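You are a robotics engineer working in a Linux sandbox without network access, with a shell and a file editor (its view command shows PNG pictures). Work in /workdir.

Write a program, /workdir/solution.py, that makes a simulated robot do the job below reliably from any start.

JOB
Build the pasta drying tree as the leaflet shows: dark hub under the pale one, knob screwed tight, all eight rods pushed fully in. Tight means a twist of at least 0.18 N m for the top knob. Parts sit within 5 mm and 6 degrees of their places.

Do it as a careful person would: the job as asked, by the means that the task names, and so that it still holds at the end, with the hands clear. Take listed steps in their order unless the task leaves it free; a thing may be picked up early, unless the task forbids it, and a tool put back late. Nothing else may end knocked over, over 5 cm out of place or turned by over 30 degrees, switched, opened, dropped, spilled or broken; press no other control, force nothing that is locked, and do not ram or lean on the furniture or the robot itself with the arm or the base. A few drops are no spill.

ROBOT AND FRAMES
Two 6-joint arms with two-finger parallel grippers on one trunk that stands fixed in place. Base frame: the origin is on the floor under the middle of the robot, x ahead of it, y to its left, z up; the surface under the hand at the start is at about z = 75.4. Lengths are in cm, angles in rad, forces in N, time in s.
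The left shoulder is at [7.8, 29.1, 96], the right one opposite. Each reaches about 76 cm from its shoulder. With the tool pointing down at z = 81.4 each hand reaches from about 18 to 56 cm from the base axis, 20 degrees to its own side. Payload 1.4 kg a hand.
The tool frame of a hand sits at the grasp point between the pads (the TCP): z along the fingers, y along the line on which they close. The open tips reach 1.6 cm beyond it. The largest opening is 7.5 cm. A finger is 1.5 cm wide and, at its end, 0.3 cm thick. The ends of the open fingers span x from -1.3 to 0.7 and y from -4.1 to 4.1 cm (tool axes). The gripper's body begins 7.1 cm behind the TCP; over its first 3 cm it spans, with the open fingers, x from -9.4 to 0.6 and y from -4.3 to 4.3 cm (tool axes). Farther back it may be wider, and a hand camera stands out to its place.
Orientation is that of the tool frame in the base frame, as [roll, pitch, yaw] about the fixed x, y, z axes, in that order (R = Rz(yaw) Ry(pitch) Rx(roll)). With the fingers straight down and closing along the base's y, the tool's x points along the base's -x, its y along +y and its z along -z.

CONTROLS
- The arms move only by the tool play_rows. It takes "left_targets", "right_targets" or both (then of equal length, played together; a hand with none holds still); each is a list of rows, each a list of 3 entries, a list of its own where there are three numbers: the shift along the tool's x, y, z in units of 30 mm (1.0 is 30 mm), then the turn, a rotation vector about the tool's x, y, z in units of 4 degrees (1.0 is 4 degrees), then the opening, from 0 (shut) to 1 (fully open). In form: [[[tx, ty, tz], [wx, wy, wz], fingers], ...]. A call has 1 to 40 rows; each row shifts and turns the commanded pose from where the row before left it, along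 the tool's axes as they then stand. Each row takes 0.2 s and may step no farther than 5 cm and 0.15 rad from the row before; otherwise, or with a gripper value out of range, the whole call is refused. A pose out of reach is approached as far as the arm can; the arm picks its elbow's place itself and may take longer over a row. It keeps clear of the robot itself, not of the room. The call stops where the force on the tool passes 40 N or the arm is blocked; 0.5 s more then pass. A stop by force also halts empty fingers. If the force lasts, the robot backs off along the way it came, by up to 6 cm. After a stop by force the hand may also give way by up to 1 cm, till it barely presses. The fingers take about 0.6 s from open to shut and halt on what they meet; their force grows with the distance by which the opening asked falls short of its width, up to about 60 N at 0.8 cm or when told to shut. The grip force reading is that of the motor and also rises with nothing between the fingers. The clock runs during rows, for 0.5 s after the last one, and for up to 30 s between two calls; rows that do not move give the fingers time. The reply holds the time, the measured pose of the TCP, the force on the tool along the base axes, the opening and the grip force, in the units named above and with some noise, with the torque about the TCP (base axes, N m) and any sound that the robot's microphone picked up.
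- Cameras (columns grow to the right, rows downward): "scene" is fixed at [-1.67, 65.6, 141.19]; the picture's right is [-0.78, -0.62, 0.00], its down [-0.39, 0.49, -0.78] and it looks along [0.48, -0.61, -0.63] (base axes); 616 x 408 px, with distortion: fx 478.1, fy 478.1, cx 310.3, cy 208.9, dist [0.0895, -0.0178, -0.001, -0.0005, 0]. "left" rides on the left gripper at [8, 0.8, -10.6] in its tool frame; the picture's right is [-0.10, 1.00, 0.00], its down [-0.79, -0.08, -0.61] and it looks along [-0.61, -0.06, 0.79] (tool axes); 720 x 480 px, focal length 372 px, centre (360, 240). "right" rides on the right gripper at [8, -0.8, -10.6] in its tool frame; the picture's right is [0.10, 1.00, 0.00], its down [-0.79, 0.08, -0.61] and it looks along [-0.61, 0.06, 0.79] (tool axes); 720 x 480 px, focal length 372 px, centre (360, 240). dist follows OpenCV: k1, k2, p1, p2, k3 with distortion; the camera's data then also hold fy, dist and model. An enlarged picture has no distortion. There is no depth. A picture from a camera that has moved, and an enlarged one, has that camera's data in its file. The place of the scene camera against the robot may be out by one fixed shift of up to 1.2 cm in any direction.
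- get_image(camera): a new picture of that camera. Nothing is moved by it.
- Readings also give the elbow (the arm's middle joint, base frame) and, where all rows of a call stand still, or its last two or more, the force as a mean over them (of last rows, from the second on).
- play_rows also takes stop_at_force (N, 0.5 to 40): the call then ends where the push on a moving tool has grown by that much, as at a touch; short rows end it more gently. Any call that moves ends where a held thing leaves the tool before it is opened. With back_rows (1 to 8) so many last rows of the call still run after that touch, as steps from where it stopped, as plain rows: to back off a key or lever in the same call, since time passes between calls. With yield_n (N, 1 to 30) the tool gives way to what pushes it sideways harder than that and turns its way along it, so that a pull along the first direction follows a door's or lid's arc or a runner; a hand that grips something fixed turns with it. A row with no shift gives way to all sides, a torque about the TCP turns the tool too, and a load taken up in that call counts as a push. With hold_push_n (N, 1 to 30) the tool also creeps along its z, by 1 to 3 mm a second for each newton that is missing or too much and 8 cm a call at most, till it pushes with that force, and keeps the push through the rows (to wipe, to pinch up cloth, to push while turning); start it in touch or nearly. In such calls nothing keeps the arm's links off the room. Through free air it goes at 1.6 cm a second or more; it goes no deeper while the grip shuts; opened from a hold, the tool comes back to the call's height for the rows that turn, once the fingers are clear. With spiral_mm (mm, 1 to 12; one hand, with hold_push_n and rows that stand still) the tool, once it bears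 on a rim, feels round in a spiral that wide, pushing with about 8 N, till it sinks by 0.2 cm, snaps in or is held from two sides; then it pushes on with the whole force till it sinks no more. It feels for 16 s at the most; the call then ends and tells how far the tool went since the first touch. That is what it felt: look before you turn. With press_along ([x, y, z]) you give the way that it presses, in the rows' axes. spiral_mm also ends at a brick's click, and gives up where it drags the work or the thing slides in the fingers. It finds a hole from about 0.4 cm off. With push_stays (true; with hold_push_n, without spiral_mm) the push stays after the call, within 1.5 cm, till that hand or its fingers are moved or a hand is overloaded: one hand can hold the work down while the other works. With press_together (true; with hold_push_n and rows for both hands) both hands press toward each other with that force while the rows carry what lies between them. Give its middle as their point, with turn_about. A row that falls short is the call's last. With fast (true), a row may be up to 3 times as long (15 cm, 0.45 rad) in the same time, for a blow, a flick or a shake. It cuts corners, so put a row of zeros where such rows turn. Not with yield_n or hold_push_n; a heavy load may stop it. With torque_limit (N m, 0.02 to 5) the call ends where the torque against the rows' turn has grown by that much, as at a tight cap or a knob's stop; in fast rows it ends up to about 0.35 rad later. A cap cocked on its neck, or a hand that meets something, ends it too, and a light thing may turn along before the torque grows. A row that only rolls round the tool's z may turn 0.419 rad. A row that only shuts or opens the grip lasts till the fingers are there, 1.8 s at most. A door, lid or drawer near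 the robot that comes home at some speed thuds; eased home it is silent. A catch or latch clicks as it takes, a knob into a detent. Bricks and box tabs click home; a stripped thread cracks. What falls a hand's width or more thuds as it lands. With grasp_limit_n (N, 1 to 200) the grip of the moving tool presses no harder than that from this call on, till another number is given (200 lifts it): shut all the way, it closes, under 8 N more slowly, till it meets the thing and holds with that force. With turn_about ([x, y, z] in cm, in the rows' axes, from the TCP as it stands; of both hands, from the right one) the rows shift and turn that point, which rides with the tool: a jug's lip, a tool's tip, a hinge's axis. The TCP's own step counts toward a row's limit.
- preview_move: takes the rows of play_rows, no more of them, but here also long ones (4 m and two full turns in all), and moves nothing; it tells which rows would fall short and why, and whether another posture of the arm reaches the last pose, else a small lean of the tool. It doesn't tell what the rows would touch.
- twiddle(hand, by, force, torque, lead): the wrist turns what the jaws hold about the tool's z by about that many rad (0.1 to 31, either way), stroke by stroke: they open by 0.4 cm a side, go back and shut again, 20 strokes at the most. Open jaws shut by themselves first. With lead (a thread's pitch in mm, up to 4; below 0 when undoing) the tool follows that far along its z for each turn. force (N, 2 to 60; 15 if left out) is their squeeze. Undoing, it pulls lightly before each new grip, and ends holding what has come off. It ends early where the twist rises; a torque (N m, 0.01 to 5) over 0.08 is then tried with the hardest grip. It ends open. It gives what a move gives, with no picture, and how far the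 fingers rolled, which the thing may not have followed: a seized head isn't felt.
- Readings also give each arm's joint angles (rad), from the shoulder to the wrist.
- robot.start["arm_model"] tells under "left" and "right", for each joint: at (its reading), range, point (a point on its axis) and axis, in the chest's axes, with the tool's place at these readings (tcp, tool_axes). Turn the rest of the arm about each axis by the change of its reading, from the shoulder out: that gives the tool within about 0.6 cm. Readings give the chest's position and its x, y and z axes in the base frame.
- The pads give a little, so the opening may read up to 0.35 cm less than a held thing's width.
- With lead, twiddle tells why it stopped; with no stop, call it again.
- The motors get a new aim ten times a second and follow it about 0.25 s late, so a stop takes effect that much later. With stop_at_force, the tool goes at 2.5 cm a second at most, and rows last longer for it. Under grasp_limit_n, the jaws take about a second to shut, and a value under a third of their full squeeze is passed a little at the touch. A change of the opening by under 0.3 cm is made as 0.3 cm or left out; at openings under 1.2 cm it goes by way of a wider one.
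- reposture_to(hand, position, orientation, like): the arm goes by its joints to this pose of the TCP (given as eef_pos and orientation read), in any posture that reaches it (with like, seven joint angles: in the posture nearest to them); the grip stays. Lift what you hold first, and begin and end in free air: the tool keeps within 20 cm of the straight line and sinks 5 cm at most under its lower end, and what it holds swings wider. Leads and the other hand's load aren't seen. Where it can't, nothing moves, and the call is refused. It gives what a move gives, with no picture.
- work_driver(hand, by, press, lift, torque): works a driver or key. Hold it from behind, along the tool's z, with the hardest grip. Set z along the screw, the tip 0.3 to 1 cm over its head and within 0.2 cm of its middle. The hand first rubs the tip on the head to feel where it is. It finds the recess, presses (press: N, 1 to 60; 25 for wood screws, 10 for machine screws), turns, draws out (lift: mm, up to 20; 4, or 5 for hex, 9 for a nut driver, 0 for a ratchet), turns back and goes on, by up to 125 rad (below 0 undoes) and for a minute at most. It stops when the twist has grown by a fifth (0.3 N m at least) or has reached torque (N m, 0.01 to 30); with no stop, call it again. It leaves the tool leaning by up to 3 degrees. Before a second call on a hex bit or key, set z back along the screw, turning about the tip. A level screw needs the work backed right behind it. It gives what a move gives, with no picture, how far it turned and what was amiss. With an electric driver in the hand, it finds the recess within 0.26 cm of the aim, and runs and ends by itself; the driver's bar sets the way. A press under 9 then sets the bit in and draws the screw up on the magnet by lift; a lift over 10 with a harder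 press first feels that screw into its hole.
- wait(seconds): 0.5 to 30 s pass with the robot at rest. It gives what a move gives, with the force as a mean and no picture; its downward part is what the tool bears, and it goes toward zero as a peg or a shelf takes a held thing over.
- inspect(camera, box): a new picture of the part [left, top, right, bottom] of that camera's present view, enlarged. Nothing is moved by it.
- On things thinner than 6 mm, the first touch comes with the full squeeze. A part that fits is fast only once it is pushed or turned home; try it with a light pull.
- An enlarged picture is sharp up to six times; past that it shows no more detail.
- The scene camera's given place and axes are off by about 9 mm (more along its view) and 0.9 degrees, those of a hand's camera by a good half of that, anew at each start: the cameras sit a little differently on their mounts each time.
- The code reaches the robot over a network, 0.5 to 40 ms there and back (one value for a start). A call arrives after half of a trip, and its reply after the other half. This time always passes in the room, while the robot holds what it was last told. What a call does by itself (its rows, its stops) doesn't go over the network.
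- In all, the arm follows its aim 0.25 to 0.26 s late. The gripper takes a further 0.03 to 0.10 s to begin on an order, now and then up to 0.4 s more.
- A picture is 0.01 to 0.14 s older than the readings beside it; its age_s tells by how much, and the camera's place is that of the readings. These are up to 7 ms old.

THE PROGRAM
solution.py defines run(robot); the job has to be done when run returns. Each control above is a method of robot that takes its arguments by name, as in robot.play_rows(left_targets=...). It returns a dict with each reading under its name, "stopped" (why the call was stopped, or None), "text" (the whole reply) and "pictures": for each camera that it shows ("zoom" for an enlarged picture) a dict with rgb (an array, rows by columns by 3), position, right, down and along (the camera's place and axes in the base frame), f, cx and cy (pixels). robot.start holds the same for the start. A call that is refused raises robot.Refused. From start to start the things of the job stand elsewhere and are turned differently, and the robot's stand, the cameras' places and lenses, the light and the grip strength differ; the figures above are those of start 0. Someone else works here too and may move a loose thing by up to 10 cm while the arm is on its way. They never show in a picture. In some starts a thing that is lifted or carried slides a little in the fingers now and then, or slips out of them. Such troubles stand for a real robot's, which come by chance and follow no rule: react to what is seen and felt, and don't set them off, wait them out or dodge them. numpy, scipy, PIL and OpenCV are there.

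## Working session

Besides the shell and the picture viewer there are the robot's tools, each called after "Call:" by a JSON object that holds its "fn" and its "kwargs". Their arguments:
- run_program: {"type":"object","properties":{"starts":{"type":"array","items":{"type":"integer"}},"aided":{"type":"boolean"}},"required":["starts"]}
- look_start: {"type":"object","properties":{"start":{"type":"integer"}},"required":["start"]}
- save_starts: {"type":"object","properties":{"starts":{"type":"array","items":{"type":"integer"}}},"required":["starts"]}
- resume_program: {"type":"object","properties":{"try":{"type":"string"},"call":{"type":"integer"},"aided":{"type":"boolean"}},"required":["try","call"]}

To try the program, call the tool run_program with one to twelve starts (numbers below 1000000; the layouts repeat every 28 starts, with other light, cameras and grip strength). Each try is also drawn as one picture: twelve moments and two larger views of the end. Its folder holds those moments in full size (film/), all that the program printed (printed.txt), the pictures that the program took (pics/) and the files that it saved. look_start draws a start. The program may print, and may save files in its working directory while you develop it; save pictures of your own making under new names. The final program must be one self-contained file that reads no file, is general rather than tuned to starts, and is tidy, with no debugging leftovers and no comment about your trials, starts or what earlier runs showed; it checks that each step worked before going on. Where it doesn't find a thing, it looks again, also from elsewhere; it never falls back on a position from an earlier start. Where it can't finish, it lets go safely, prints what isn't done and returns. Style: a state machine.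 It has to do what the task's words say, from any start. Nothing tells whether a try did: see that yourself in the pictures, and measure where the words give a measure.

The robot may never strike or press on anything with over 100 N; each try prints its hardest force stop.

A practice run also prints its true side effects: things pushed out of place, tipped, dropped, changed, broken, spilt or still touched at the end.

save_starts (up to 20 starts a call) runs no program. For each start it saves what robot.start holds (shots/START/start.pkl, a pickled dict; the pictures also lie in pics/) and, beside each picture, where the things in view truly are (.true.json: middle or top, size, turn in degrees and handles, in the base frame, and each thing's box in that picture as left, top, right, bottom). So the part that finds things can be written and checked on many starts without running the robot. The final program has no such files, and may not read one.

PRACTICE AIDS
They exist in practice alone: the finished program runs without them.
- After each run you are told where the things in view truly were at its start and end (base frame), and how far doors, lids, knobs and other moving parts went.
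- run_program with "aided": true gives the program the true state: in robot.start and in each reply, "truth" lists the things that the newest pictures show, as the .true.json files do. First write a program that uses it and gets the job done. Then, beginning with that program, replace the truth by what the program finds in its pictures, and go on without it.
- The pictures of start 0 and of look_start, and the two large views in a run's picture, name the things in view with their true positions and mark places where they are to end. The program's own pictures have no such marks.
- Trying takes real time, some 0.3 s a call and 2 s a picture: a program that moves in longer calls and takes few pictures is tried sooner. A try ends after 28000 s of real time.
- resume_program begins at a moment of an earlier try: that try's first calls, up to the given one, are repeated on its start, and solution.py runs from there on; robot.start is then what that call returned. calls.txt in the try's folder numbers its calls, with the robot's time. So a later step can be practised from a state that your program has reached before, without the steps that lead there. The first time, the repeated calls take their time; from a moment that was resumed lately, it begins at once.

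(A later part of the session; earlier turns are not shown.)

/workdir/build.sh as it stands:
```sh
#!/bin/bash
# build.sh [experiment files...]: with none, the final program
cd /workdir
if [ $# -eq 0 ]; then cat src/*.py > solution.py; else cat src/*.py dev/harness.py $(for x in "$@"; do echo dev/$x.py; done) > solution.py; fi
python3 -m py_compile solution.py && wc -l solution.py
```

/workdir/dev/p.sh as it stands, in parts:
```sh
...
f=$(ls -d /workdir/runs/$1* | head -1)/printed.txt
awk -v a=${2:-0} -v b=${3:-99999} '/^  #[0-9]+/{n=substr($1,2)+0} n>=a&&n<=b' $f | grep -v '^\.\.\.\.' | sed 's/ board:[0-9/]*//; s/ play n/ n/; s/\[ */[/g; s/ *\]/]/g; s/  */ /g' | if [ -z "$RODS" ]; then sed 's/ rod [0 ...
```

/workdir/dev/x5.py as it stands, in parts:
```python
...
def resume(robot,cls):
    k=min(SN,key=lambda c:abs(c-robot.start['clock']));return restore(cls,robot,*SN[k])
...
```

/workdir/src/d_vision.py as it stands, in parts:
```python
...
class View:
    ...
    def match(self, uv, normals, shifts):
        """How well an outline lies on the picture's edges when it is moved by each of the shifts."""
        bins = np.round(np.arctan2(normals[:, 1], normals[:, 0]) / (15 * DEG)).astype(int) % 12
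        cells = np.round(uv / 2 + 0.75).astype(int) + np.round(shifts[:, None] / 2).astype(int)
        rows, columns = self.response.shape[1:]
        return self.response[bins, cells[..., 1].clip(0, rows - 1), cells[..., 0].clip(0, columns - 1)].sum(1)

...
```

```bash
cd /workdir
cat > dev/q.sh <<'E'
#!/bin/bash
# q.sh RUN [pattern] [width]
for d in /workdir/runs/$1*; do echo "### $(basename $d)"; awk '/^  #[0-9]+/{n=substr($1,2)+0} /^(==|!!|>|not in|the tree)/{print n": "$0}' $d/printed.txt | grep -E "${2:-!!}" | sed 's/\[ */[/g; s/ *\]/]/g; s/  */ /g' | cut -c1-${3:-150}; done
E
chmod +x dev/q.sh; dev/q.sh 024 | awk '{k=$0; sub(/^[0-9]+: /,"",k); if(k==p){c++} else {if(c)print "   x"c+1; c=0; print}; p=k}'
```

```text
### 024_start28
203: !! TROUBLE SCREW a place is out of the left arm's reach
451: !! TROUBLE PRESENT something is in the left hand's way
   x3
481: !! TROUBLE REGRIP no grip gets the rod 1 to its place
   x16
### 024_start30
47: !! TROUBLE GRASP the dark hub is not where it was
94: !! TROUBLE GRASP the pale hub is not where it was
126: !! TROUBLE INSERT the pale hub sticks 1.2 cm short of its seat
165: !! TROUBLE INSERT the pale hub sticks 0.5 cm short of its seat
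472: !! TROUBLE VERIFY the rod 5 stands 0.22 cm out of its seat
519: !! TROUBLE VERIFY the rod 5 stands 0.27 cm out of its seat
615: !! TROUBLE INSERT the rod 1 does not go into its hole
625: !! TROUBLE PRESENT the rod 1 is not seen in the hand
632: !! TROUBLE REGRIP no grip gets the rod 1 to its place
   x17
### 024_start39
39: !! TROUBLE INSERT no camera has a place to look from
93: !! TROUBLE GRASP the pale hub is not where it was
332: !! TROUBLE SCREW a place is out of the left arm's reach
465: !! TROUBLE VERIFY the rod 6 stands 0.73 cm out of its seat
512: !! TROUBLE VERIFY the rod 6 stands 0.49 cm out of its seat
672: !! TROUBLE VERIFY the rod 2 stands 0.83 cm out of its seat
727: !! TROUBLE VERIFY the rod 2 stands 1.16 cm out of its seat
833: !! TROUBLE VERIFY the rod 3 stands 0.46 cm out of its seat
882: !! TROUBLE VERIFY the rod 3 stands 0.55 cm out of its seat
989: !! TROUBLE VERIFY the rod 7 is not in its seat
1003: !! TROUBLE GRASP no grip gets the rod 7 to its place
1014: !! TROUBLE GRASP the fingers missed the rod 7
   x2
1038: !! TROUBLE GRASP the rod 7 is not where it was
1052: !! TROUBLE GRASP a place is out of the right arm's reach
1062: !! TROUBLE GRASP the rod 7 is not where it was
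1087: !! TROUBLE GRASP no grip gets the rod 7 to its place
   x7
### 024_start43
90: !! TROUBLE PRESENT a move was cut short: stopped in row 6 (left hand): the held thing left the tool; the commanded pose is now the measured one
453: !! TROUBLE VERIFY the rod 1 is not in its seat
467: !! TROUBLE GRASP no grip gets the rod 1 to its place
   x13
### 024_start46
33: !! TROUBLE INSERT the post sticks 3.2 cm short of its seat
   x2
469: !! TROUBLE VERIFY the rod 1 stands 0.61 cm out of its seat
726: !! TROUBLE VERIFY the rod 3 stands 0.25 cm out of its seat
823: !! TROUBLE VERIFY the rod 8 stands 0.27 cm out of its seat
### 024_start52
92: !! TROUBLE INSERT the robot refused: row 1 steps farther than a row can; nothing moved
   x3
208: !! TROUBLE GRASP the pale hub is not where it was
   x2
279: !! TROUBLE LOCATE the pale hub is nowhere to be seen
   x14
920: !! TROUBLE GRASP the pale hub is not where it was
### 024_start54
79: !! TROUBLE INSERT the dark hub sticks 5.5 cm short of its seat
256: !! TROUBLE SCREW a place is out of the left arm's reach
516: !! TROUBLE VERIFY the rod 1 stands 0.22 cm out of its seat
616: !! TROUBLE VERIFY the rod 6 stands 0.57 cm out of its seat
715: !! TROUBLE VERIFY the rod 2 stands 0.28 cm out of its seat
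764: !! TROUBLE VERIFY the rod 2 stands 0.25 cm out of its seat
867: !! TROUBLE VERIFY the rod 3 stands 0.45 cm out of its seat
1078: !! TROUBLE VERIFY the rod 8 stands 0.21 cm out of its seat
### 024_start55
139: !! TROUBLE INSERT the robot refused: row 1 steps farther than a row can; nothing moved
   x3
210: !! TROUBLE GRASP the pale hub is not where it was
258: !! TROUBLE LOCATE the pale hub is nowhere to be seen
   x4
424: !! TROUBLE GRASP the pale hub is not where it was
466: !! TROUBLE LOCATE the pale hub is nowhere to be seen
```

View /workdir/runs/024_start52/film.png

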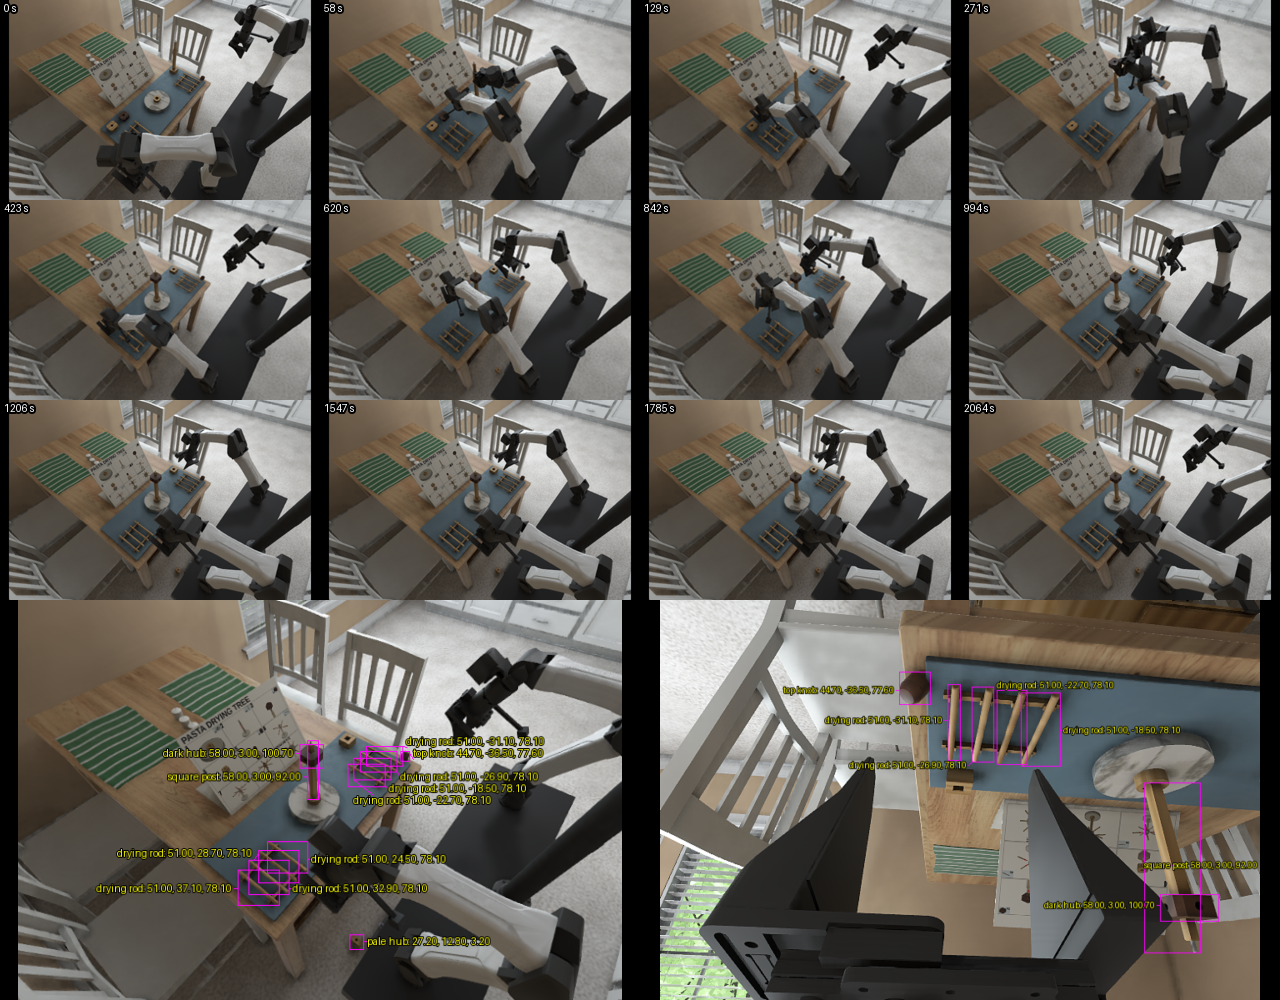

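```bash
cd /workdir; cat > dev/rods.py <<'E'
"""rods.py RUN: believed against true depth and aim of the rods"""
import sys,glob,re,numpy as np
for d in sorted(glob.glob(f'/workdir/runs/{sys.argv[1]}*')):
    print('###',d[14:]);n=0;line='';rod=None
    for l in open(d+'/printed.txt'):
        m=re.match(r'  #(\d+)',l)
        if m: n=int(m[1])
        m=re.match(r'== \w+ (.*?) call',l)
        if m: rod=m[1]
        if not(rod and 'rod' in rod and l.startswith(('> app','> feed','> sq','> seen'))): continue
        T={k:(np.array(eval(v)),int(y),int(t)) for k,v,y,t in re.findall(r'(\w+)(\[[-\d.,]+\])y(-?\d+)t(\d+)',l.split('T:')[-1])}
        hub=T.get('dark') or T.get('pale');true=''
        if hub and 'rod' in T:
            v=T['rod'][0]-hub[0];a=np.radians(T['rod'][1]);u=np.array([np.cos(a),np.sin(a),0]);u*=np.sign(u@v);w=np.array([-u[1],u[0],0])
            true=f"<{u@v-9:.2f}"+(f" {w@v:.1f} {v[2]:.1f}" if 'app' in l[:6] else '')+'>'
        if l.startswith('> app'): line+=f" a{'' if 'True' in l else '!'}{l.split()[4][1:4]}{true}"
        if l.startswith('> feed'): line+=f" f{l.split('err[')[1].split()[2]}{true}"
        if l.startswith('> sq'): line+=f" sq{l.split()[3]}{true}"
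        if l.startswith('> seen'): print(n,rod,line,'seen',l.split('T:')[0].split()[-1],true);line=''
    if line: print(n,rod,line)
E
python3 dev/rods.py 024 | cut -c1-190
```

```text
### 024_start28
379 rod 5  a.05<2.20 -0.0 -0.1> f0.84<1.51> sq-0.09<0.10> seen -0.05+-0.12 <0.00>
439 rod 6  a!.10<2.30 -0.1 -0.1> a.06<2.50 0.0 0.1> f0.85<1.50> sq-0.47<0.10> seen 0.08+-0.08 <0.10>
### 024_start30
472 rod 5  a.04<2.50 -0.1 -0.1> f0.83<1.40> sq-0.08<0.10> seen 0.22+-0.10 <0.00>
519 rod 5  f-0.18<0.10> sq0.12<0.00> seen 0.27+-0.10 <0.00>
566 rod 5  f-0.12<0.10> sq0.27<0.00> seen -0.03+-0.11 <0.00>
716 rod 1  a.06<1.60 -0.3 0.2> f0.76<1.20> sq2.18<0.00>
### 024_start39
414 rod 5  a!.16<2.30 0.2 0.0> a.09<2.50 0.1 -0.1> f0.93<1.50> sq-0.07<0.10> seen 0.19+-0.10 <0.10>
465 rod 6  a.07<2.30 -0.0 0.1> f0.89<1.50> sq0.02<0.10> seen 0.73+-0.06 <0.10>
512 rod 6  f0.33<0.00> sq0.92<0.00> seen 0.49+-0.06 <0.00>
567 rod 6  f0.07<0.00> sq0.68<0.00> seen 0.05+-0.06 <0.10>
621 rod 1  a.05<2.40 -0.0 0.0> f0.96<1.50> sq-0.11<0.10> seen 0.08+-0.06 <0.00>
672 rod 2  a.04<2.30 -0.1 0.0> f0.9<1.50> sq-0.29<0.10> seen 0.83+-0.06 <0.00>
727 rod 2  f0.47<0.00> sq0.60<0.00> seen 1.16+-0.06 <0.00>
783 rod 2  f0.63<0.10> sq0.75<0.00> seen 0.10+-0.05 <0.10>
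833 rod 3  a.09<4.65 0.1 0.1> f0.36<2.74> sq-2.40<0.12> seen 0.46+-0.12 <0.05>
882 rod 3  f0.09<0.05> sq0.40<0.05> seen 0.55+-0.11 <0.05>
937 rod 3  f0.14<0.12> sq0.34<0.12> seen 0.16+-0.11 <-0.02>
989 rod 7  a.04<2.24 0.1 0.0> f0.44<0.33> sq0.21<0.12> seen False 
999 rod 7  seen False 
### 024_start43
393 rod 5  a.07<2.51 -0.1 -0.2> f0.88<1.50> sq-0.06<0.00> seen 0.08+-0.11 <0.00>
453 rod 1  a!.15<5.10 0.0 -0.1> a.08<5.10 0.2 -0.1> f0.38<3.00> sq-1.22<1.80> seen False 
463 rod 1  seen False 
### 024_start46
416 rod 5  a.04<2.51 -0.2 -0.2> f1.05<1.50> sq0.15<0.00> seen 0.11+-0.09 <0.10>
469 rod 1  a.07<2.20 0.2 0.2> f0.9<1.50> sq-0.35<0.00> seen 0.61+-0.06 <0.10>
516 rod 1  f0.14<0.00> sq0.33<0.10> seen 0.09+-0.06 <0.00>
567 rod 6  a.08<2.50 0.1 -0.1> f0.8<1.30> sq-0.14<0.10> seen 0.09+-0.06 <0.00>
617 rod 2  a.04<2.40 -0.2 -0.1> f0.91<1.50> sq-0.15<0.10> seen 0.18+-0.05 <0.00>
677 rod 7  a!.11<2.24 -0.1 -0.1> a.02<2.46 0.1 -0.1> f0.84<1.54> sq0.01<0.05> seen 0.08+-0.07 <0.05>
726 rod 3  a.07<2.31 0.0 -0.1> f0.77<1.68> sq-0.23<0.05> seen 0.25+-0.08 <-0.02>
773 rod 3  f-0.16<0.05> sq-0.08<-0.02> seen 0.20+-0.06 <0.05>
823 rod 8  a.04<2.46 0.1 0.0> f0.73<1.54> sq-0.13<0.05> seen 0.27+-0.06 <0.05>
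870 rod 8  f-0.25<0.05> sq0.09<0.12> seen 0.23+-0.05 <0.05>
919 rod 4  a.03<2.46 0.0 0.0> f0.72<1.61> sq-0.15<-0.02> seen 0.08+-0.05 <0.12>
### 024_start52
### 024_start54
458 rod 5  a.04<2.60 0.0 0.0> f0.91<1.50> sq-0.05<0.00> seen 0.06+-0.10 <0.10>
516 rod 1  a!.11<2.30 -0.0 -0.1> a.10<2.20 0.0 0.1> f0.88<1.40> sq-0.09<0.10> seen 0.22+-0.06 <0.00>
563 rod 1  f-0.12<0.00> sq0.26<0.00> seen 0.18+-0.06 <0.00>
616 rod 6  a.05<1.90 -0.0 -0.1> f1.22<1.51> sq0.23<0.10> seen 0.57+-0.06 <0.00>
663 rod 6  f0.13<0.00> sq0.70<0.00> seen 0.04+-0.06 <0.10>
715 rod 2  a.04<2.40 0.2 -0.1> f0.85<1.40> sq-0.11<0.10> seen 0.28+-0.06 <0.00>
764 rod 2  f-0.11<0.10> sq0.34<0.00> seen 0.25+-0.06 <0.10>
819 rod 2  f-0.03<0.10> sq0.05<0.10> seen 0.17+-0.06 <0.10>
867 rod 3  a.03<2.88 0.0 -0.1> f0.7<1.61> sq-0.43<0.12> seen 0.45+-0.08 <0.05>
922 rod 3  f0.07<0.05> sq0.58<-0.02> seen 0.13+-0.10 <0.05>
975 rod 7  a.08<2.46 0.0 0.1> f0.7<1.54> sq-0.03<-0.02> seen 0.08+-0.06 <0.05>
1025 rod 4  a.03<2.38 0.1 0.0> f0.8<1.61> sq-0.14<0.05> seen 0.20+-0.06 <0.05>
1078 rod 8  a.03<2.38 -0.1 0.1> f0.79<1.54> sq-0.03<0.05> seen 0.21+-0.06 <0.12>
1127 rod 8  f-0.15<0.05> sq0.12<0.05> seen 0.22+-0.06 <0.12>
### 024_start55
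```

```bash
cd /workdir && ls && wc -l src/* && cat build.sh
```

```text
__pycache__
build.sh
dev
pics
runs
shots
solution.py
src
src_old
start0
   193 src/a_geom.py
   286 src/b_shapes.py
   193 src/c_belief.py
   297 src/d_vision.py
    92 src/e_plan.py
   222 src/f_arm.py
   227 src/g_look.py
   202 src/h_grip.py
   103 src/i_fit.py
    78 src/j_knob.py
   115 src/k_rods.py
   203 src/l_job.py
  2211 total
#!/bin/bash
# build.sh [experiment files...]: with none, the final program
cd /workdir
if [ $# -eq 0 ]; then cat src/*.py > solution.py; else cat src/*.py dev/harness.py $(for x in "$@"; do echo dev/$x.py; done) > solution.py; fi
python3 -m py_compile solution.py && wc -l solution.py
```

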